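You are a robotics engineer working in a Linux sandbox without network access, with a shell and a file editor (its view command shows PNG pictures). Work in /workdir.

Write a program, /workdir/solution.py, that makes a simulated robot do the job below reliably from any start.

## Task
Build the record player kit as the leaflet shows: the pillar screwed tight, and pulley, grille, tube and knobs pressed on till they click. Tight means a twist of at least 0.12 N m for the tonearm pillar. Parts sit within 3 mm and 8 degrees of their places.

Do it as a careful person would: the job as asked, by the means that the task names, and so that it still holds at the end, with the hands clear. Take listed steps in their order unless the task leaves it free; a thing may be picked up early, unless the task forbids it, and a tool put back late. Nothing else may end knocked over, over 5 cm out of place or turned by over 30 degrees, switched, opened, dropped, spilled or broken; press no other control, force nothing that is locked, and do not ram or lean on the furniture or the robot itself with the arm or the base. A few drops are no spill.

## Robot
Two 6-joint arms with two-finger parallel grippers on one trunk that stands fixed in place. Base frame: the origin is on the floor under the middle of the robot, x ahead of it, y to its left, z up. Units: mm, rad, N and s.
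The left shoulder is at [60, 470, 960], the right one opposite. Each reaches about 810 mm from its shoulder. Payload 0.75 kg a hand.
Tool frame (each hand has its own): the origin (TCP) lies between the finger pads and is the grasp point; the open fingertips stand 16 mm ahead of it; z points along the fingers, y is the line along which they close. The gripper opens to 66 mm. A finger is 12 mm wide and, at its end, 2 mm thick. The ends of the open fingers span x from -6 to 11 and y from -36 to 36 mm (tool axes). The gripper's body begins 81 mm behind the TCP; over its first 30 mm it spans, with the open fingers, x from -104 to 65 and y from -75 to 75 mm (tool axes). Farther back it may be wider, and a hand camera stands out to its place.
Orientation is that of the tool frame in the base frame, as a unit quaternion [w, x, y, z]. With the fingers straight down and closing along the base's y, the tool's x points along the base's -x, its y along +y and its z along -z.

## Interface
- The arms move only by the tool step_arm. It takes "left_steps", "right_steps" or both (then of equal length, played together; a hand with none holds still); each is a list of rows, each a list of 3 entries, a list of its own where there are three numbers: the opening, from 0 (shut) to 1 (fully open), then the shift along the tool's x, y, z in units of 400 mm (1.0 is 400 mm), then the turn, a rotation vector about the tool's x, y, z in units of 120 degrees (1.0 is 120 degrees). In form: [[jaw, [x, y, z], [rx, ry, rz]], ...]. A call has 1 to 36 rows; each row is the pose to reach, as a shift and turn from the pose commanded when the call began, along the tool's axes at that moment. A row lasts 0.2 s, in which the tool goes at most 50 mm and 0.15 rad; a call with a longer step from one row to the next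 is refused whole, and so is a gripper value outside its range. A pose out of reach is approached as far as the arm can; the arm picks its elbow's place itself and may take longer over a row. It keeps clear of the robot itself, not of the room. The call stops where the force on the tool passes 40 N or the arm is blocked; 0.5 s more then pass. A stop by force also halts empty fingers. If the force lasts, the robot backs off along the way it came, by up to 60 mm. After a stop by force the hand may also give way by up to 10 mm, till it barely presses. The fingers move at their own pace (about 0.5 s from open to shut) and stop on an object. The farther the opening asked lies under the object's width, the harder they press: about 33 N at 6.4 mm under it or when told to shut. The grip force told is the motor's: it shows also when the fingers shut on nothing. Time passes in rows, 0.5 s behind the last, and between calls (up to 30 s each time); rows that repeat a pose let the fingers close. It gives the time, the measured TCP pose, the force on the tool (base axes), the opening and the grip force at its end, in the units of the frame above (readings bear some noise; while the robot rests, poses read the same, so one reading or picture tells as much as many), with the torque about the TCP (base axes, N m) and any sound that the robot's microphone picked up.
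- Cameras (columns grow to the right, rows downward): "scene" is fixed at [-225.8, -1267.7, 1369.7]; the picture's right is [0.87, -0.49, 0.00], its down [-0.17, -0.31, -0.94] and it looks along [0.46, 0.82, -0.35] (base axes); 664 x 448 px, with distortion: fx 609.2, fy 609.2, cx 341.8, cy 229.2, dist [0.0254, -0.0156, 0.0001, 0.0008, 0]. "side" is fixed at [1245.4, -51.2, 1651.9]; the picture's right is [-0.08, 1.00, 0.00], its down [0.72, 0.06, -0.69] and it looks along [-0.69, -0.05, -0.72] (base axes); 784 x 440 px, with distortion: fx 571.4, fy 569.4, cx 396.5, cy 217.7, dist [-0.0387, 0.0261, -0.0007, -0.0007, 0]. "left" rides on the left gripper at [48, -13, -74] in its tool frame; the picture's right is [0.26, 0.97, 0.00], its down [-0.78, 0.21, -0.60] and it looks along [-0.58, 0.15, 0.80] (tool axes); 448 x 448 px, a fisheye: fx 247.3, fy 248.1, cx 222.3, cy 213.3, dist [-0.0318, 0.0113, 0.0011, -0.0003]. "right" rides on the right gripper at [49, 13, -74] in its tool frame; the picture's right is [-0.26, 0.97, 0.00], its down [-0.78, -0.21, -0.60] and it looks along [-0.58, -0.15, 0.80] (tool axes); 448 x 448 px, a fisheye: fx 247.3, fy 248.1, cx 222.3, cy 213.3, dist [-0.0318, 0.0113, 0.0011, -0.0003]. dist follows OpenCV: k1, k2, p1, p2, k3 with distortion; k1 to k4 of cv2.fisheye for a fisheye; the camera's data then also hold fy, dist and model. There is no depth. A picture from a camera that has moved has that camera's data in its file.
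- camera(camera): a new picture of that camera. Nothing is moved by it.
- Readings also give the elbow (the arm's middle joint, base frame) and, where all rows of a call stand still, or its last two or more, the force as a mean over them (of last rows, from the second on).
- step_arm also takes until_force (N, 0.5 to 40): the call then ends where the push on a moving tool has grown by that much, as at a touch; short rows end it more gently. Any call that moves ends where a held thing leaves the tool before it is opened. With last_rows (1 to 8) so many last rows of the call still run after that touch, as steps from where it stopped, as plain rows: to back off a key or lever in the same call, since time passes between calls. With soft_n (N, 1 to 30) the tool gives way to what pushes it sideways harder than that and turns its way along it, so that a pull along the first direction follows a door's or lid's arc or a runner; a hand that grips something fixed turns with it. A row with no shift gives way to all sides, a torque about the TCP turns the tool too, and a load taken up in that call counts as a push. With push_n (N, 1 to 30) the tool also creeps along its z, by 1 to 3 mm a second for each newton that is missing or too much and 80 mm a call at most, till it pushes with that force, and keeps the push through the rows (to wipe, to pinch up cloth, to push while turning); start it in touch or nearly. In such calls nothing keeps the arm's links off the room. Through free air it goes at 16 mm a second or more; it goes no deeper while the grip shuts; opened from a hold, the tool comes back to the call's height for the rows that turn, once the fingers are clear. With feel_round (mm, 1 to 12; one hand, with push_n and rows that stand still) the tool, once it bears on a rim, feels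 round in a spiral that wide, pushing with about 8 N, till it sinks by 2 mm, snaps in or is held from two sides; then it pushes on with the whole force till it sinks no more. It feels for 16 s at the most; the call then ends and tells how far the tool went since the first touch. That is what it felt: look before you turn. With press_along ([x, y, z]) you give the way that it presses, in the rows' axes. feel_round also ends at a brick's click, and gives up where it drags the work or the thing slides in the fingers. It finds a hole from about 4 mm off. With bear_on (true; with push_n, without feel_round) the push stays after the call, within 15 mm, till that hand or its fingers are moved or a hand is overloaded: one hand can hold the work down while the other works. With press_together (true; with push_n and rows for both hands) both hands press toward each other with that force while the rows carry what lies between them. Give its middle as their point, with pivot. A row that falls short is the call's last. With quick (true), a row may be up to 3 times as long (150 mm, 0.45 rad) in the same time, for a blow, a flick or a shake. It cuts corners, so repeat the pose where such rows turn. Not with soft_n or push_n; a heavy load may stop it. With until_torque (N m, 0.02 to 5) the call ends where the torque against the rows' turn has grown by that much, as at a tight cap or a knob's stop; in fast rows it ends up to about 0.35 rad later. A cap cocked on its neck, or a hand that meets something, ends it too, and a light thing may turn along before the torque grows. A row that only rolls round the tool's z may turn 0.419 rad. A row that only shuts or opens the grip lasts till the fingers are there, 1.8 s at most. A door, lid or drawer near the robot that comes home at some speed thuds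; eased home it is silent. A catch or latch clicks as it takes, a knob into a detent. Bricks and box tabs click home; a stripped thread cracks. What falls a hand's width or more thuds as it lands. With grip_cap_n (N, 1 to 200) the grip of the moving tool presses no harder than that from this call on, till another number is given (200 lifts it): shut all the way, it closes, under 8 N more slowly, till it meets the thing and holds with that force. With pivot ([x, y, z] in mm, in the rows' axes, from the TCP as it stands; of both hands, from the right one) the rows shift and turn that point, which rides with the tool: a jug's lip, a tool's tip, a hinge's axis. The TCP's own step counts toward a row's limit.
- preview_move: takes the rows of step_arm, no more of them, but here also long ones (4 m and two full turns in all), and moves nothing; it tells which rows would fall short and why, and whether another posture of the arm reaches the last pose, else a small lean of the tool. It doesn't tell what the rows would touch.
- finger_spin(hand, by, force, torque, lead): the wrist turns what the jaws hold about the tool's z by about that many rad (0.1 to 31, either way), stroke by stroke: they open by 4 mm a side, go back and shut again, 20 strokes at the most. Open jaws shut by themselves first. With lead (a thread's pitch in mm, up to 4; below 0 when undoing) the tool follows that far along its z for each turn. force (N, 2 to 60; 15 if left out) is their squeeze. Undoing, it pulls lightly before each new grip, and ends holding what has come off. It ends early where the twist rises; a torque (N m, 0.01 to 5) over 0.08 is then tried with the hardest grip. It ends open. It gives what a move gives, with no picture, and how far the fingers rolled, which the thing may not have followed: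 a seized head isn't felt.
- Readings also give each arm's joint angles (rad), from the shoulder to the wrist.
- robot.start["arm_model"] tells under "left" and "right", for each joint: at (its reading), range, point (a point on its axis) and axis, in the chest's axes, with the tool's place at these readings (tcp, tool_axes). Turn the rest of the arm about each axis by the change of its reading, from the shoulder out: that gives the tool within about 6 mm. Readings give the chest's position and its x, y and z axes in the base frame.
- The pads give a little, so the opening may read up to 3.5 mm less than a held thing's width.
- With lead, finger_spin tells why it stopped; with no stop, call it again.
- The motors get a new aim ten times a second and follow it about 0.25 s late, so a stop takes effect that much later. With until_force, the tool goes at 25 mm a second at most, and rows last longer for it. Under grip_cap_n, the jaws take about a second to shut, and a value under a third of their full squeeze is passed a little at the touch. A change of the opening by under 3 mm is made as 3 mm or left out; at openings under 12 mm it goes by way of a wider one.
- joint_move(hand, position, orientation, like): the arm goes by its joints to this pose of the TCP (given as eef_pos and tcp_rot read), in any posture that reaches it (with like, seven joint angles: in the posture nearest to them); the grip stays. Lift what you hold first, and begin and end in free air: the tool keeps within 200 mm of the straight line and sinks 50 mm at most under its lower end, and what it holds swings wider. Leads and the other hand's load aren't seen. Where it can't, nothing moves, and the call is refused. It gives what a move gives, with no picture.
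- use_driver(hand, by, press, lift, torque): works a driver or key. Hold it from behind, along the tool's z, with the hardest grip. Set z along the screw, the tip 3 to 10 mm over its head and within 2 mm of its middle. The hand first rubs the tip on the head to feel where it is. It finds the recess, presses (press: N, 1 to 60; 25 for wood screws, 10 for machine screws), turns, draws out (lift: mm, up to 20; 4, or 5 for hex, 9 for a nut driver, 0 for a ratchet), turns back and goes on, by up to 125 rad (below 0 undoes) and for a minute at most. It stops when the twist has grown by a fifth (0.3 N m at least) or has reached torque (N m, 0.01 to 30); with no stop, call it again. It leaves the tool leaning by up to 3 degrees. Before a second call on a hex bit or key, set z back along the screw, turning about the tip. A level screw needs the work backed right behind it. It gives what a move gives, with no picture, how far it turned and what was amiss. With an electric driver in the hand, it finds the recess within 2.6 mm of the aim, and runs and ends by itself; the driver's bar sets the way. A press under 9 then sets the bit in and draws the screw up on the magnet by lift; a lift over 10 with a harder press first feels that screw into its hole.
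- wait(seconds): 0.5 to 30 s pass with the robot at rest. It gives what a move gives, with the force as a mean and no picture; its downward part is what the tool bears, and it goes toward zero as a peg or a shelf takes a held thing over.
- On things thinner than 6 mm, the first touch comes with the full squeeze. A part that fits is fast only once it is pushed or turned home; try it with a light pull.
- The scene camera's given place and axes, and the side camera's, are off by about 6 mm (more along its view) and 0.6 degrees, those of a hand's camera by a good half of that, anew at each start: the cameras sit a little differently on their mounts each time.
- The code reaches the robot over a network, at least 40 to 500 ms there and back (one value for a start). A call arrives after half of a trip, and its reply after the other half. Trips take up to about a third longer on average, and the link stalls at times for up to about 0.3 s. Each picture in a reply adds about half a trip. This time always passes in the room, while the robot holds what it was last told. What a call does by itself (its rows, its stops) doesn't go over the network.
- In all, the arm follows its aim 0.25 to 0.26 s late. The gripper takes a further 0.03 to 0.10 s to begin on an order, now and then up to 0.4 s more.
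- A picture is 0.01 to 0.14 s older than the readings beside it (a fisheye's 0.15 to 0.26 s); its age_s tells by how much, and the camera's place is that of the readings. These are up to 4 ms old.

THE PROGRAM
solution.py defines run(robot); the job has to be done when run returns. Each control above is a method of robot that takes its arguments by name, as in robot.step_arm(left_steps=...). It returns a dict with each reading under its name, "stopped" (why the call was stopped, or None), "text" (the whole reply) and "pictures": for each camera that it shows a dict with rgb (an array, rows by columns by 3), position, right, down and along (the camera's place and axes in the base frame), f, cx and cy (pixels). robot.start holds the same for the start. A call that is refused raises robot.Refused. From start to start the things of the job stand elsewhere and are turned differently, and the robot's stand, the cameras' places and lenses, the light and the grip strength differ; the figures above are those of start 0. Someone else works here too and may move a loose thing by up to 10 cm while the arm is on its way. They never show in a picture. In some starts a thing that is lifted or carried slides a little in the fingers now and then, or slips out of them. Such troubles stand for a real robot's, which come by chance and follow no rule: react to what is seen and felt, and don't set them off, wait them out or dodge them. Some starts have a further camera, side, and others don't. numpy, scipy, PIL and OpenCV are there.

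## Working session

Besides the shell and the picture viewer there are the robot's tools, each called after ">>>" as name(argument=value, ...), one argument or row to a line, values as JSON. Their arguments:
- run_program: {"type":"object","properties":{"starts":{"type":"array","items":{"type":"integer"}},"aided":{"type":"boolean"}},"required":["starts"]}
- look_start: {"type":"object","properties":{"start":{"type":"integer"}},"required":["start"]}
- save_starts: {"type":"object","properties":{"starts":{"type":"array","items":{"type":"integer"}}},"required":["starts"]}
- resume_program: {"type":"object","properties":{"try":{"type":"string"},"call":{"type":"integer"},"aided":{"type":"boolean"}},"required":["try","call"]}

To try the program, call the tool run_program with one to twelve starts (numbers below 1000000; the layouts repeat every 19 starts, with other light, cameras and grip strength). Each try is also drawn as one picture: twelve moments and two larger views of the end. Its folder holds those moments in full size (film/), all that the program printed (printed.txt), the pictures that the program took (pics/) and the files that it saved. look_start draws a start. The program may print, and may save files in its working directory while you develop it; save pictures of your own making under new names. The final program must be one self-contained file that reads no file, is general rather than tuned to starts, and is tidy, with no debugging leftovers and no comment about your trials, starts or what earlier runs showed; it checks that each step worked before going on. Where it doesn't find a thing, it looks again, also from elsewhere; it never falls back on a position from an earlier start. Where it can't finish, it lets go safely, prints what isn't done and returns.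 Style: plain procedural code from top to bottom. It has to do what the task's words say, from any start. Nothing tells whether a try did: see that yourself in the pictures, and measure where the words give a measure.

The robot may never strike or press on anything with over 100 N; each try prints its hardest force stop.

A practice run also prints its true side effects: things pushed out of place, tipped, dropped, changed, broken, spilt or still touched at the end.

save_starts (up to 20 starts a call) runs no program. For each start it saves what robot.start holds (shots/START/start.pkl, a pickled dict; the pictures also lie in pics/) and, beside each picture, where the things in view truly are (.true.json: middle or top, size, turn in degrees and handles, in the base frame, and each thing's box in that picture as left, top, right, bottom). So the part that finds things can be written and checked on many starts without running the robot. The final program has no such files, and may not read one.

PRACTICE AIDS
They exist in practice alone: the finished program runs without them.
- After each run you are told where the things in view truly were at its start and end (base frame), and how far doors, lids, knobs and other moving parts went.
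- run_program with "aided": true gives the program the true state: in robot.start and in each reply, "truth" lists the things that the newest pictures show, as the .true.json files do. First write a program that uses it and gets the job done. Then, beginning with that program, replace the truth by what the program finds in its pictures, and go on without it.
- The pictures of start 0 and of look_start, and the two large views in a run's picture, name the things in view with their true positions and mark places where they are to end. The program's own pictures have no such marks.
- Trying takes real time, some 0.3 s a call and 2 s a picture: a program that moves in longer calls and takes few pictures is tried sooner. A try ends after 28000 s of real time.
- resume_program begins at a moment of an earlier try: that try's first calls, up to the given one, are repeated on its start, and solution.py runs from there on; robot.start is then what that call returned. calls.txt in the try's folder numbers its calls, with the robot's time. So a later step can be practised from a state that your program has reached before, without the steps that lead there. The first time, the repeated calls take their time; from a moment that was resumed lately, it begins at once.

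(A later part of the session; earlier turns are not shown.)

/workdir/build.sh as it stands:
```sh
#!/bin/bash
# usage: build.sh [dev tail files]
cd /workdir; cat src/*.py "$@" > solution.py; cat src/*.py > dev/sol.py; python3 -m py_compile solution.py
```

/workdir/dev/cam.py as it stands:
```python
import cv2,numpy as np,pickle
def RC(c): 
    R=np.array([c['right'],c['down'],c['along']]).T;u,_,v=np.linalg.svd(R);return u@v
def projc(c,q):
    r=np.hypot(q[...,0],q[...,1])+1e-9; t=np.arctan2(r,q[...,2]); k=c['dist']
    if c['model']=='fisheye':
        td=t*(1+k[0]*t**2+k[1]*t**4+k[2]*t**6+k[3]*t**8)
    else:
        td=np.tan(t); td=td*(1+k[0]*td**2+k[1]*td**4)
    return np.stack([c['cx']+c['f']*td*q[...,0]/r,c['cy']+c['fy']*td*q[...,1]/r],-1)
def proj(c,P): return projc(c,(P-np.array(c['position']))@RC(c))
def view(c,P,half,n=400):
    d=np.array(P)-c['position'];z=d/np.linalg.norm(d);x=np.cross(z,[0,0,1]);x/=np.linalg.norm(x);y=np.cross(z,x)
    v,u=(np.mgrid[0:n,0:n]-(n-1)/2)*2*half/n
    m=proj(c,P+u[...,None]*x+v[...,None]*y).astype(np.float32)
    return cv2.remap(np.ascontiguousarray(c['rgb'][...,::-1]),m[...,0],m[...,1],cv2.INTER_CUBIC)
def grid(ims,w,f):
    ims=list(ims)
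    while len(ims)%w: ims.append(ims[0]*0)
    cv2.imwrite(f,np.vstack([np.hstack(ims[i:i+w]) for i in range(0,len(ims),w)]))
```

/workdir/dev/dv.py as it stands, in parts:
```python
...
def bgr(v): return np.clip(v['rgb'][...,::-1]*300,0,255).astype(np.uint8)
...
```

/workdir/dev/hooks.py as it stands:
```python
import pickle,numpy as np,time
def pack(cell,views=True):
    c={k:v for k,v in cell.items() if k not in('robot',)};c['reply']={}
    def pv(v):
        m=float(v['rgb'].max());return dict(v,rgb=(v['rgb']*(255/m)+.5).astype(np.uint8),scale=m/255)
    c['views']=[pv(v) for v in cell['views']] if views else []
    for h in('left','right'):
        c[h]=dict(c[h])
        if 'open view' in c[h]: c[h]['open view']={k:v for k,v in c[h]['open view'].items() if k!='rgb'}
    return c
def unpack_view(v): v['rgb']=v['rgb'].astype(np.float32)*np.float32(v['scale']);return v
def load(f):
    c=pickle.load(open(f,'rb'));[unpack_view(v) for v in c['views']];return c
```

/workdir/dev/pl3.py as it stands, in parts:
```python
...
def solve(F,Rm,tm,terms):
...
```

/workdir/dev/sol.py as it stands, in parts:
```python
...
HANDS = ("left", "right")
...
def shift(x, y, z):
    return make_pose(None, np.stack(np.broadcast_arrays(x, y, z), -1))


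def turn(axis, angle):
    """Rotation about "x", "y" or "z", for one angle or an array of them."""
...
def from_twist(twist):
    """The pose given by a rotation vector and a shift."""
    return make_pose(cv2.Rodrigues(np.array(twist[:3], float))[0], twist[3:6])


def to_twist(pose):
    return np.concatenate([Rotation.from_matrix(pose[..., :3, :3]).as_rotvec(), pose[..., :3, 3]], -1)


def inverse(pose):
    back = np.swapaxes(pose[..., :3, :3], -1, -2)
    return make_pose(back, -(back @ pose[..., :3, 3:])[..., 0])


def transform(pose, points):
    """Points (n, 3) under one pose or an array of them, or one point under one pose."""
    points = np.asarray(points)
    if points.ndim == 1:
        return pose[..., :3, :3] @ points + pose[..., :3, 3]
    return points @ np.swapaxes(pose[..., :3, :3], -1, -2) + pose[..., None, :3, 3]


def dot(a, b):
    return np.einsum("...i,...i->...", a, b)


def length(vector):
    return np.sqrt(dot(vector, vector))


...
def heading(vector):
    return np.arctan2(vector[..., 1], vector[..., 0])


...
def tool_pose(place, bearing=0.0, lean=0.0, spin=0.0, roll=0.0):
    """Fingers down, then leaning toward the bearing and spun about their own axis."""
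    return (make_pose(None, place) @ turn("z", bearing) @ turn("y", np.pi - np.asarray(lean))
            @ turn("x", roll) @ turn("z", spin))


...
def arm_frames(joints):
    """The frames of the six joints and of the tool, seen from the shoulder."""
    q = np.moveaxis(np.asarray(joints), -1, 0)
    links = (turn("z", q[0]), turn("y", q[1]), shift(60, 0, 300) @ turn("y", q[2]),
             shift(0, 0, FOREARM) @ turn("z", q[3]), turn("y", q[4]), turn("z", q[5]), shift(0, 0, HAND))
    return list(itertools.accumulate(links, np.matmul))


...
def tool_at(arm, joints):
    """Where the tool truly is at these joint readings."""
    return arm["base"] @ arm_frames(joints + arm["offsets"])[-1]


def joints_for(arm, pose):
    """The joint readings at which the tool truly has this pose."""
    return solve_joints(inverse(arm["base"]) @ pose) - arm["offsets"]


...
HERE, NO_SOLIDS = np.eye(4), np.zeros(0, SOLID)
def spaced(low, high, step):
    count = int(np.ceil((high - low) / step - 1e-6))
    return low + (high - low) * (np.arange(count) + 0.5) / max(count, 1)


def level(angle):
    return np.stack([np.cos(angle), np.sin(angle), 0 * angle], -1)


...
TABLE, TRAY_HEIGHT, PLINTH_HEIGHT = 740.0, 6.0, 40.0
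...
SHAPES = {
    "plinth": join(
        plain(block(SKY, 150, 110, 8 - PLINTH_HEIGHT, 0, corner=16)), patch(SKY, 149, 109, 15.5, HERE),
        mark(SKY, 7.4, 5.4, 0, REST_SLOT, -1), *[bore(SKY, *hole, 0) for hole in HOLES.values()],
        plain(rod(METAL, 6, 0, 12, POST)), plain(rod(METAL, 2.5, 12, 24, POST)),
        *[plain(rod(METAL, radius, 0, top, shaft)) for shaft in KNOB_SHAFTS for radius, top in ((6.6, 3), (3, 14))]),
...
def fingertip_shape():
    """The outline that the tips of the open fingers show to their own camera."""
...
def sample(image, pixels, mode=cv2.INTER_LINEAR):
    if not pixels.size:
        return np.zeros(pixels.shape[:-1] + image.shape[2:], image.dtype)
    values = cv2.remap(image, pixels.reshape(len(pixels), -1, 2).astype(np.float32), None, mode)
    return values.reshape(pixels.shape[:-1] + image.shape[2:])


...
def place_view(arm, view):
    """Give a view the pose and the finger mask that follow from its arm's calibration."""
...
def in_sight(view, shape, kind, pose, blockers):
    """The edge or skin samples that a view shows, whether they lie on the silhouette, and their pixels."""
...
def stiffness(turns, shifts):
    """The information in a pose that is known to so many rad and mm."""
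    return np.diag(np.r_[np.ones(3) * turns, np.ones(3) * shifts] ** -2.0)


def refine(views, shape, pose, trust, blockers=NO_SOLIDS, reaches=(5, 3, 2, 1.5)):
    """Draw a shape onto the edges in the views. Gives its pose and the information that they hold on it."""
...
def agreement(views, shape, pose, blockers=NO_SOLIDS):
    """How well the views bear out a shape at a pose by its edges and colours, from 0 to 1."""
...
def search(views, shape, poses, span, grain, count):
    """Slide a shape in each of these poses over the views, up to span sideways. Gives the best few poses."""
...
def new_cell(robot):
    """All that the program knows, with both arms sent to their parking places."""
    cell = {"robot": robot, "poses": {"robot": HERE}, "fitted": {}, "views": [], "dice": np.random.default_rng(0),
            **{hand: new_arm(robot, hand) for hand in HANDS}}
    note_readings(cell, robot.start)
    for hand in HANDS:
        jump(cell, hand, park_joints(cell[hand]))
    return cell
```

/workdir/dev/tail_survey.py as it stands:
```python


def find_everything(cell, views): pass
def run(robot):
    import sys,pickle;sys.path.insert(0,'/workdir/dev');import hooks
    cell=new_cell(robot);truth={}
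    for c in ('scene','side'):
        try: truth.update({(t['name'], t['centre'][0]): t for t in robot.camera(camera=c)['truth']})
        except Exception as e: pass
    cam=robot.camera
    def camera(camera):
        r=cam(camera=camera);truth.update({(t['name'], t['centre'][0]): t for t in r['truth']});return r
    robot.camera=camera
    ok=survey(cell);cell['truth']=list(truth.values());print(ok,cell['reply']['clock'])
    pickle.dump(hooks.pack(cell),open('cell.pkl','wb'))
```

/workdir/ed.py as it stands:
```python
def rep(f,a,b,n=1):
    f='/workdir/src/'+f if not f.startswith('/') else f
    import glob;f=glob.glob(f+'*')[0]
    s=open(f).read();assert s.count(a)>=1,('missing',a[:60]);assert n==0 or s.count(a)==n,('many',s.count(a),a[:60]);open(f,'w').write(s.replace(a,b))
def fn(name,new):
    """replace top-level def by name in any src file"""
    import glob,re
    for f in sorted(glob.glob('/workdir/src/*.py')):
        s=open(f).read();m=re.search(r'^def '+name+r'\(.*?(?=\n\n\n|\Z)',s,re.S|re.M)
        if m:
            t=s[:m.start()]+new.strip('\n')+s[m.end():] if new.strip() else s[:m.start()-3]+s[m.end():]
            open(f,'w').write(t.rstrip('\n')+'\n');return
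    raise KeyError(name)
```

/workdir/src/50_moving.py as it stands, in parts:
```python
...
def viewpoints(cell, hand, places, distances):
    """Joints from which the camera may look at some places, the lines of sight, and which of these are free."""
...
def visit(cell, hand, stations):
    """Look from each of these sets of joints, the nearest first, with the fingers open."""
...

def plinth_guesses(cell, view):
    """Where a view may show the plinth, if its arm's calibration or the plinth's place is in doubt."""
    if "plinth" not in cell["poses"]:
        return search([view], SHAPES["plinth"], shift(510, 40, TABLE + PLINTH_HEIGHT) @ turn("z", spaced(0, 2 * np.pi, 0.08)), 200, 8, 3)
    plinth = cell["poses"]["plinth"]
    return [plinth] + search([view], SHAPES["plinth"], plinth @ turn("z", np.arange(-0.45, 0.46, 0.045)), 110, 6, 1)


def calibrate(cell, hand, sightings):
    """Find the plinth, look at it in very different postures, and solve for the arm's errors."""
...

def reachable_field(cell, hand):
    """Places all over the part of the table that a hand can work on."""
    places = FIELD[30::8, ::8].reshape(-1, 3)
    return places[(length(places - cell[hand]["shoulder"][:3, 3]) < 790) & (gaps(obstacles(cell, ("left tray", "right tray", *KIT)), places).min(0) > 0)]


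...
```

```bash
cd /workdir && cat > src/40_calibration.py <<'E'


# ---------------------------------------------------------------- calibration

ARM_DOUBT = np.r_[0.02, 0.02, 0.03, 0.05, 0.05, 0.05, 0.006, 0.006, 3, 3, 5, 0.006, 0.006, 0.006, 4, 4, 4]


def set_errors(arm, errors):
    """Take on joint offsets and errors in the poses of the arm's base and of its camera."""
    arm["errors"], arm["offsets"] = errors, errors[:6]
    arm["base"] = arm["shoulder"] @ from_twist(np.insert(errors[6:11], 2, 0.0))
    arm["mount"] = arm["given_mount"] @ from_twist(errors[11:])


def on_table(x, y, yaw):
    """The pose of the plinth as it stands on the table."""
    return shift(x, y, TABLE + PLINTH_HEIGHT) @ turn("z", yaw)


def plinth_guesses(cell, view):
    """Where a view may show the plinth, the most likely first."""
    shape, plinth = SHAPES["plinth"], cell["poses"].get("plinth")
    if plinth is None:
        yield from search([view], shape, on_table(510, 40, spaced(0, 2 * np.pi, 0.08)), 220, 8, 3)
    else:
        yield plinth
        yield from search([view], shape, plinth @ turn("z", np.arange(-0.45, 0.46, 0.045)), 130, 6, 1)


def sight_plinth(cell, view):
    """Where a view's camera sees the plinth and how surely, or None if it doesn't see it clearly."""
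    shape, best, sighting = SHAPES["plinth"], 0.35, None
    for guess in plinth_guesses(cell, view):
        pose, information = refine([view], shape, guess, stiffness(0.05, 20), reaches=(12, 8, 5, 3, 2, 1.5))
        doubt = np.linalg.inv(information + stiffness(1, 1000)) + np.linalg.inv(stiffness(0.002, 0.4))
        score = agreement([view], shape, pose)
        if score > best and np.trace(doubt[3:, 3:]) < 4.0:
            best, sighting = score, {"hand": view["hand"], "joints": view["joints"], "seen": inverse(view["pose"]) @ pose,
                                     "weight": np.linalg.cholesky(np.linalg.inv(doubt)).T}
        if best > 0.55:
            break
    return sighting


def plinth_misses(cell, errors, stands):
    """How far each sighting of the plinth, and each hand's fingertips, lie from where they should be."""
    for hand, own in zip(HANDS, np.split(errors, 2)):
        set_errors(cell[hand], own)
    base, offsets, mount = (np.array([cell[one["hand"]][key] for one in cell["sightings"]]) for key in ("base", "offsets", "mount"))
    joints, seen, weight = (np.array([one[key] for one in cell["sightings"]]) for key in ("joints", "seen", "weight"))
    miss = inverse(base @ arm_frames(joints + offsets)[-1] @ mount @ seen) @ on_table(*stands.T)
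    tips = [np.r_[0, 0, 0, (cell[hand]["mount"] @ cell[hand]["fingertips"])[:3, 3] / 0.25]
            for hand in HANDS if "fingertips" in cell[hand]]
    return np.vstack([dot(weight, to_twist(miss)[:, None]), *tips])


def solve_calibration(cell):
    """Find the errors of both arms that bring the sightings of the plinth together. The plinth may have been
    moved between any two of them; a move that comes out small is taken for none."""
    count, plinth = len(cell["sightings"]), cell["poses"]["plinth"]
    errors, doubt = np.r_[cell["left"]["errors"], cell["right"]["errors"]], np.r_[ARM_DOUBT, ARM_DOUBT]
    moves, leeway = np.zeros((count, 3)), np.full(count, 8.0)
    moves[0] = *plinth[:2, 3], heading(plinth[:3, 0])
    for tolerance in (1e3, 30, 10, 4, 2, 2, 2, 2):
        stands = moves.cumsum(0)
        misses = plinth_misses(cell, errors, stands)
        by_error = [plinth_misses(cell, errors + nudge, stands) - misses for nudge in np.eye(len(errors)) * 1e-6]
        by_stand = [plinth_misses(cell, errors, stands + nudge) - misses for nudge in np.eye(3) * 1e-6]
        slopes = np.array(by_error + [slope * later[:, None] for later in np.tri(len(misses), count).T for slope in by_stand]) * 1e6
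        weights = 1 / np.sqrt(1 + np.mean(misses ** 2, 1, keepdims=True) / tolerance ** 2)
        slopes, trust = (slopes * weights).reshape(len(slopes), -1), np.r_[doubt, np.outer(np.r_[1e6, leeway[1:]], [1, 1, 0.003]).ravel()] ** -2
        step = np.linalg.solve(slopes @ slopes.T + np.diag(trust), slopes @ (misses * weights).ravel() + trust * np.r_[errors, moves.ravel()])
        errors, moves = errors - step[:len(errors)], moves - step[len(errors):].reshape(-1, 3)
        leeway = 0.01 + length(moves * [1, 1, 200]) ** 2 / 12
    plinth_misses(cell, errors, moves.cumsum(0))
    cell["poses"]["plinth"] = on_table(*moves.sum(0))
    for view in cell["views"]:
        place_view(cell[view["hand"]], view)
    return moves


def learn_from(cell, view):
    """Add what a view shows of the plinth to the calibration. Tells whether it shows it."""
    sighting = sight_plinth(cell, view)
    if sighting:
        cell["poses"].setdefault("plinth", view["pose"] @ sighting["seen"])
        cell["sightings"].append(sighting)
        solve_calibration(cell)
    return bool(sighting)
E
python3 - <<'E'
from ed import *
s=open('/workdir/src/50_moving.py').read()
s=s[:s.index('def plinth_guesses')]+'''def calibrate(cell, hand):
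    """Find the plinth, look at it in very different postures, and solve for the arm's errors."""
    arm = cell[hand]
    side = np.sign(arm["shoulder"][1, 3])
    for x, y, spin in ((480, 110, 0.0), (430, 50, 0.6), (510, 200, -0.6), (380, 160, 0.0)):
        arm["open view"] = next(visit(cell, hand, [joints_for(arm, tool_pose([x, y * side, 1040], -0.7 * side, 0.35, spin))]))
        if learn_from(cell, arm["open view"]):
            break
    else:
        return False
    joints = viewpoints(cell, hand, transform(cell["poses"]["plinth"], 40 * level(np.arange(6.0))), (200, 320))[0]
    joints, chosen = joints[np.abs(joints[:, 5]) < 2], [arm["joints"]]
    for _ in range(6):
        chosen.append(joints[length((joints[:, None] - np.array(chosen)) * [2, 1, 1, 1, 2, 0.6]).min(1).argmax()])
    for view in visit(cell, hand, chosen[1:]):
        learn_from(cell, view)
    steady = np.median([view["rgb"] for view in cell["views"] if view["hand"] == hand], 0)
    fingers = dict(view, rgb=steady, pose=HERE, free=np.ones_like(view["free"]))
    arm["fingertips"] = refine([fingers], fingertip_shape(), inverse(arm["mount"]), stiffness(0.004, 3), reaches=(10, 6, 3, 2, 1.5))[0]
    solve_calibration(cell)
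    return True


'''+s[s.index('def reachable_field'):]
open('/workdir/src/50_moving.py','w').write(s)
rep('90','"views": [], ','"views": [], "sightings": [], ')
E
./build.sh dev/tail_survey.py; cd dev; cat > t7.py <<'E'
# recalibrate stored surveys
from dv import *
import hooks
for f in sys.argv[1:]:
    old=hooks.load(f'/workdir/runs/{f}/cell.pkl');t0=time.time()
    cell=dict(old,views=[],sightings=[],poses={'robot':HERE});tips={}
    for h in HANDS: tips[h]=cell[h].pop('fingertips');set_errors(cell[h],np.zeros(17))
    o=''
    for i,v in enumerate(old['views']):
        arm=cell[v['hand']];place_view(arm,v);cell['views'].append(v);o+='x' if learn_from(cell,v) else '.'
        if i in(6,25):
            steady = np.median([view["rgb"] for view in cell["views"] if view["hand"] == v['hand']], 0)
            arm["fingertips"] = refine([dict(v, rgb=steady, pose=HERE, free=np.ones_like(v["free"]))], fingertip_shape(), inverse(arm["mount"]), stiffness(0.004, 3), reaches=(10, 6, 3, 2, 1.5))[0]
    m=solve_calibration(cell);M=plinth_misses(cell,np.r_[cell['left']['errors'],cell['right']['errors']],m.cumsum(0))
    print(f,'%.0fs'%(time.time()-t0),o,m.sum(0),[(i,x) for i,x in enumerate(m) if i and length(x)>.3],'res',np.sort(np.sqrt((M**2).mean(1)))[-3:])
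    pickle.dump(hooks.pack(cell),open(f'/workdir/dev/cell{f[9:]}.pkl','wb'))
E
export OMP_NUM_THREADS=1; python3 t7.py 008_start{1,2,3,4,5,6} > /tmp/a & python3 t7.py 007_start{0,8} 008_start{7,9,10,11}; wait; cat /tmp/a
```

```text
007_start0 6s xxxxxxxx..xx..x.xxxxxxxxxxx.......x..x [551.44  70.79  -1.57] [] res [0.59 0.88 0.97]
007_start8 7s xxxxxxx....x.x.xxx.xxxxxxx.....xx...x. [552.77 121.18  -1.57] [] res [0.59 0.62 0.69]
008_start7 6s xxxxxxx...x....xx..xxxxxxx...xx....x.x [475.3  -36.61  -3.03] [] res [0.74 0.84 0.86]
008_start9 7s xxxxxxxxx...xxx.xxxxxxxxxx...x...xx.x. [532.34  67.37   1.38] [] res [0.59 0.82 0.98]
008_start10 6s xxxxxxx.xx..x.x....xxxxxxx..xx....x.xx [456.41 -20.01   0.2 ] [] res [1.02 1.65 2.92]
008_start11 6s xxx.x.x..xx.......xxxxxxxx..xxxx.x.xx. [553.78  75.78  -1.55] [] res [0.77 0.82 1.32]
008_start1 7s xxxxxxx.x..x.......xxxxxxxxxxxx...x... [485.81 -53.03  -1.6 ] [(2, array([-70.46, -40.13,  -0.03]))] res [0.55 0.56 0.59]
008_start2 7s xxxxxxxx....xxx..x.xxxxxxx......x..xxx [513.75  24.04   0.05] [(5, array([-28.15,  11.24,  -0.  ]))] res [0.77 0.88 0.94]
008_start3 7s xxxxxxxxx..x....x..xxxxxxx..x...x..x.. [550.97 -30.3   -1.62] [] res [0.58 0.59 0.68]
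008_start4 6s xxxxxxx.xx..xx.....xxxxxxx.x.xxx.....x [484.65   5.35  -2.95] [] res [0.57 0.59 0.74]
008_start5 5s xxxxxxx..xx....xx..xxxxxxxxxxx.x...... [547.23  63.06  -1.59] [] res [0.82 1.21 1.92]
008_start6 5s xxxxxxxxx......x...xxxxxxxxxx......x.. [483.99 -27.59   2.88] [] res [1.98 2.1  2.97]
```

```bash
cd /workdir/dev; export OMP_NUM_THREADS=1; cat > t8.py <<'E'
from dv import *
import hooks
for s in sys.argv[1:]:
    cell=hooks.load(f'cell{s}.pkl');m=solve_calibration(cell);P=cell['poses']['plinth']
    print(s,[cell[h]['errors'][:6]*1000 for h in HANDS])
    for o in cell['sightings']:
        a=cell[o['hand']];T=tool_at(a,o['joints']);d=inverse(T@a['mount']@o['seen'])@P
        r=np.sqrt(np.mean((o['weight']@to_twist(d))**2))
        v=[v for v in cell['views'] if np.allclose(v['joints'],o['joints'])][0]
        sc=agreement([v],SHAPES['plinth'],v['pose']@o['seen']);sc2=agreement([v],SHAPES['plinth'],P)
        q=joints_for(a,P@inverse(o['seen'])@inverse(a['mount']))-o['joints']
        if r>.85: print(o['hand'],'%.1f sc %.2f %.2f'%(r,sc,sc2),o['joints'],'dq',(q*1000).round(0))
    print('scores',np.array([agreement([v],SHAPES['plinth'],P) for v in cell['views'][:7]]))
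E
python3 t8.py 6 10 5 11
```

```text
6 [array([-30.43, -13.04,   1.83,  19.12, -98.63,  35.76]), array([-39.78,  -1.21,   7.09,  48.58,  29.66,  74.64])]
left 1.0 sc 0.77 0.75 [-0.71  0.46  1.02  0.01  1.3  -0.01] dq [ 1. -6.  8. -1. -3. -0.]
left 2.0 sc 0.77 0.38 [-0.76  0.51  1.54 -0.12  0.6  -1.7 ] dq [  2.   1.   0. -13.  -5.  13.]
left 2.1 sc 0.79 0.50 [-0.93  0.35  2.    1.54  0.39 -1.66] dq [ -1.   2.  -5. -14.   7.  15.]
left 1.2 sc 0.81 0.66 [-0.68  0.29  2.02 -1.46  0.32 -0.53] dq [  2.   1.  -3.  19.   1. -15.]
left 1.9 sc 0.81 0.41 [-0.53  0.65  1.39 -0.99  0.85  1.56] dq [ 1. -0. -1.  7.  3. -3.]
left 1.9 sc 0.80 0.50 [-0.84  0.27  1.81  0.39  0.35  1.79] dq [ -0.   1.  -5. -22.   4.  22.]
left 3.0 sc 0.80 0.24 [-0.66  0.96  0.61  0.02  1.93  0.23] dq [ -0.  31. -65.   0.  35.   8.]
right 1.2 sc 0.88 0.73 [ 0.47  0.97  0.55 -0.03  1.43  2.74] dq [ -1. -11.  22.   1. -12.  -2.]
right 1.1 sc 0.82 0.78 [ 0.21  0.86  0.68 -0.22  1.65 -2.09] dq [ 3. -4.  3. -4.  1.  2.]
scores [0.75 0.38 0.5  0.8  0.66 0.41 0.5 ]
10 [array([-12.64,   4.32,   2.68,  23.96,  14.53, -67.91]), array([  4.65,   8.05,  -6.01, -25.7 ,  54.7 ,  47.01])]
right 1.0 sc 0.80 0.72 [ 0.71  0.46  1.02 -0.01  1.31  0.01] dq [ -0.   4. -11.   0.   7.  -1.]
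right 2.9 sc 0.85 0.32 [0.34 1.03 0.53 0.79 1.69 2.  ] dq [ -3. -26.  52.  -5. -21. -17.]
right 1.6 sc 0.81 0.73 [ 0.22  0.95  0.49 -0.14  1.75 -2.03] dq [ -3. -41.  79.   1. -38.  10.]
scores [0.78 0.79 0.8  0.77 0.78 0.78 0.78]
5 [array([ -7.16,   3.32,  -0.8 , -22.31, -19.91,  -2.36]), array([-25.96,  -0.05,  -0.23,  28.  ,  63.14,   9.65])]
right 1.9 sc 0.72 0.40 [0.6  1.   0.69 0.76 1.04 1.82] dq [-0. -4.  8. -2. -2. -1.]
right 1.2 sc 0.82 0.61 [ 0.75  0.64  1.35  0.2   0.35 -1.71] dq [-1.  2. -5.  7.  5. -7.]
scores [0.86 0.76 0.83 0.84 0.73 0.73 0.77]
11 [array([-0.08, -3.78,  4.29, -9.42, -8.28, 11.45]), array([-15.52,  -2.66,  -2.32,  36.48,  19.58, -12.02])]
left 1.3 sc 0.51 0.48 [-0.31  0.32  1.51  0.28  1.26  2.04] dq [-15.   5. -12.  17.  15. -15.]
scores [0.52 0.34 0.5  0.19 0.62 0.29 0.46]
```

```bash
cd /workdir/dev; export OMP_NUM_THREADS=1; cat > /tmp/x.py <<'E'
from dv import *
import hooks
ims=[]
for s in range(12):
    cell=hooks.load(f'cell{s}.pkl');P=cell['poses']['plinth'];o=[]
    for i in (0,19):
        c=[]
        for v in cell['views'][i:i+7]:
            sk,_,px,_=in_sight(v,SHAPES['plinth'],'skin',P,NO_SOLIDS);c.append(np.median(sample(v['rgb'],px),0))
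        o.append(np.median(c,0))
    print(s,o,cell['left']['tint'],cell['right']['tint'])
    if s==11: ims=[bgr(v) for v in cell['views'][:4]]
grid(ims,4,'/workdir/v/a.png')
E
PYTHONPATH=. python3 /tmp/x.py
```

```text
Traceback (most recent call last):
  File "/tmp/x.py", line 1, in <module>
    from dv import *
  File "/workdir/dev/dv.py", line 3, in <module>
    from sol import *
  File "/workdir/dev/sol.py", line 9, in <module>
    import cv2
ModuleNotFoundError: No module named 'cv2'
```

View /workdir/v/a.png

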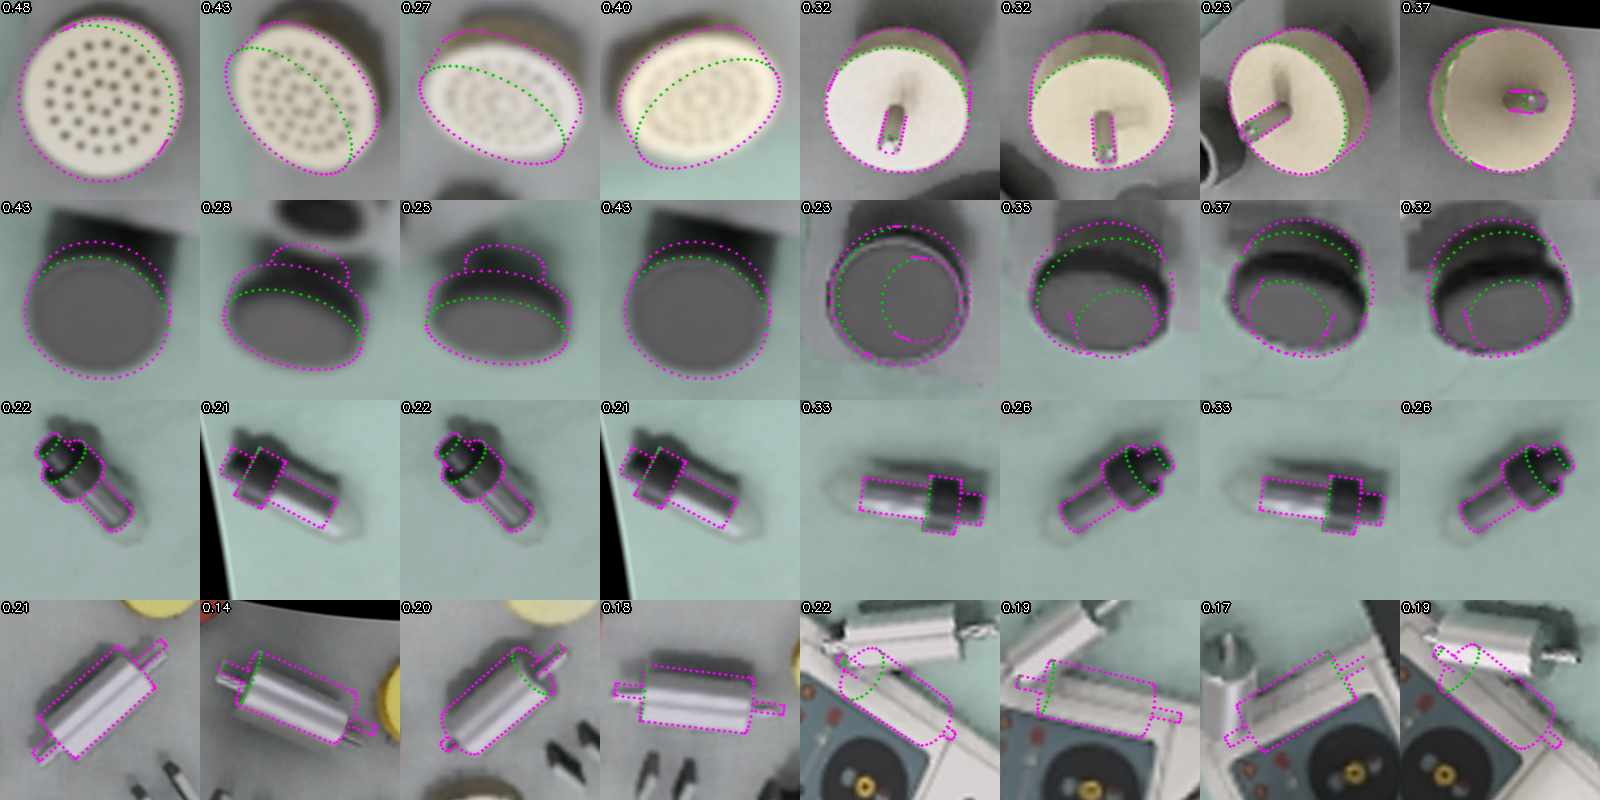

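```bash
cd /workdir/dev; export OMP_NUM_THREADS=1; cp /tmp/x.py x.py; python3 x.py
```

```text
0 [array([0.56, 0.63, 0.67], dtype=float32), array([0.57, 0.65, 0.7 ], dtype=float32)] [1.02 1.   1.04] [1.02 1.   1.04]
1 [array([0.54, 0.62, 0.7 ], dtype=float32), array([0.56, 0.65, 0.73], dtype=float32)] [0.97 1.   1.1 ] [0.93 1.   1.13]
2 [array([0.55, 0.63, 0.7 ], dtype=float32), array([0.55, 0.64, 0.72], dtype=float32)] [0.96 1.   1.1 ] [0.99 1.   1.08]
3 [array([0.57, 0.64, 0.71], dtype=float32), array([0.56, 0.65, 0.73], dtype=float32)] [0.97 1.   1.08] [0.95 1.   1.07]
4 [array([0.58, 0.66, 0.74], dtype=float32), array([0.57, 0.66, 0.75], dtype=float32)] [0.95 1.   1.09] [0.91 1.   1.13]
5 [array([0.56, 0.64, 0.72], dtype=float32), array([0.55, 0.64, 0.71], dtype=float32)] [1.   1.   1.11] [0.98 1.   1.1 ]
6 [array([0.58, 0.65, 0.72], dtype=float32), array([0.56, 0.64, 0.72], dtype=float32)] [1.02 1.   1.04] [1.   1.   1.02]
7 [array([0.57, 0.64, 0.72], dtype=float32), array([0.57, 0.65, 0.73], dtype=float32)] [0.94 1.   1.07] [0.96 1.   1.07]
8 [array([0.56, 0.63, 0.7 ], dtype=float32), array([0.55, 0.64, 0.71], dtype=float32)] [1.02 1.   1.04] [0.99 1.   1.02]
9 [array([0.57, 0.66, 0.73], dtype=float32), array([0.58, 0.67, 0.74], dtype=float32)] [1.   1.   1.05] [1.07 1.   1.01]
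10 [array([0.56, 0.64, 0.7 ], dtype=float32), array([0.57, 0.66, 0.73], dtype=float32)] [1.   1.   1.05] [0.98 1.   1.04]
11 [array([0.6 , 0.6 , 0.63], dtype=float32), array([0.56, 0.64, 0.72], dtype=float32)] [1.02 1.   1.04] [0.94 1.   1.1 ]
```

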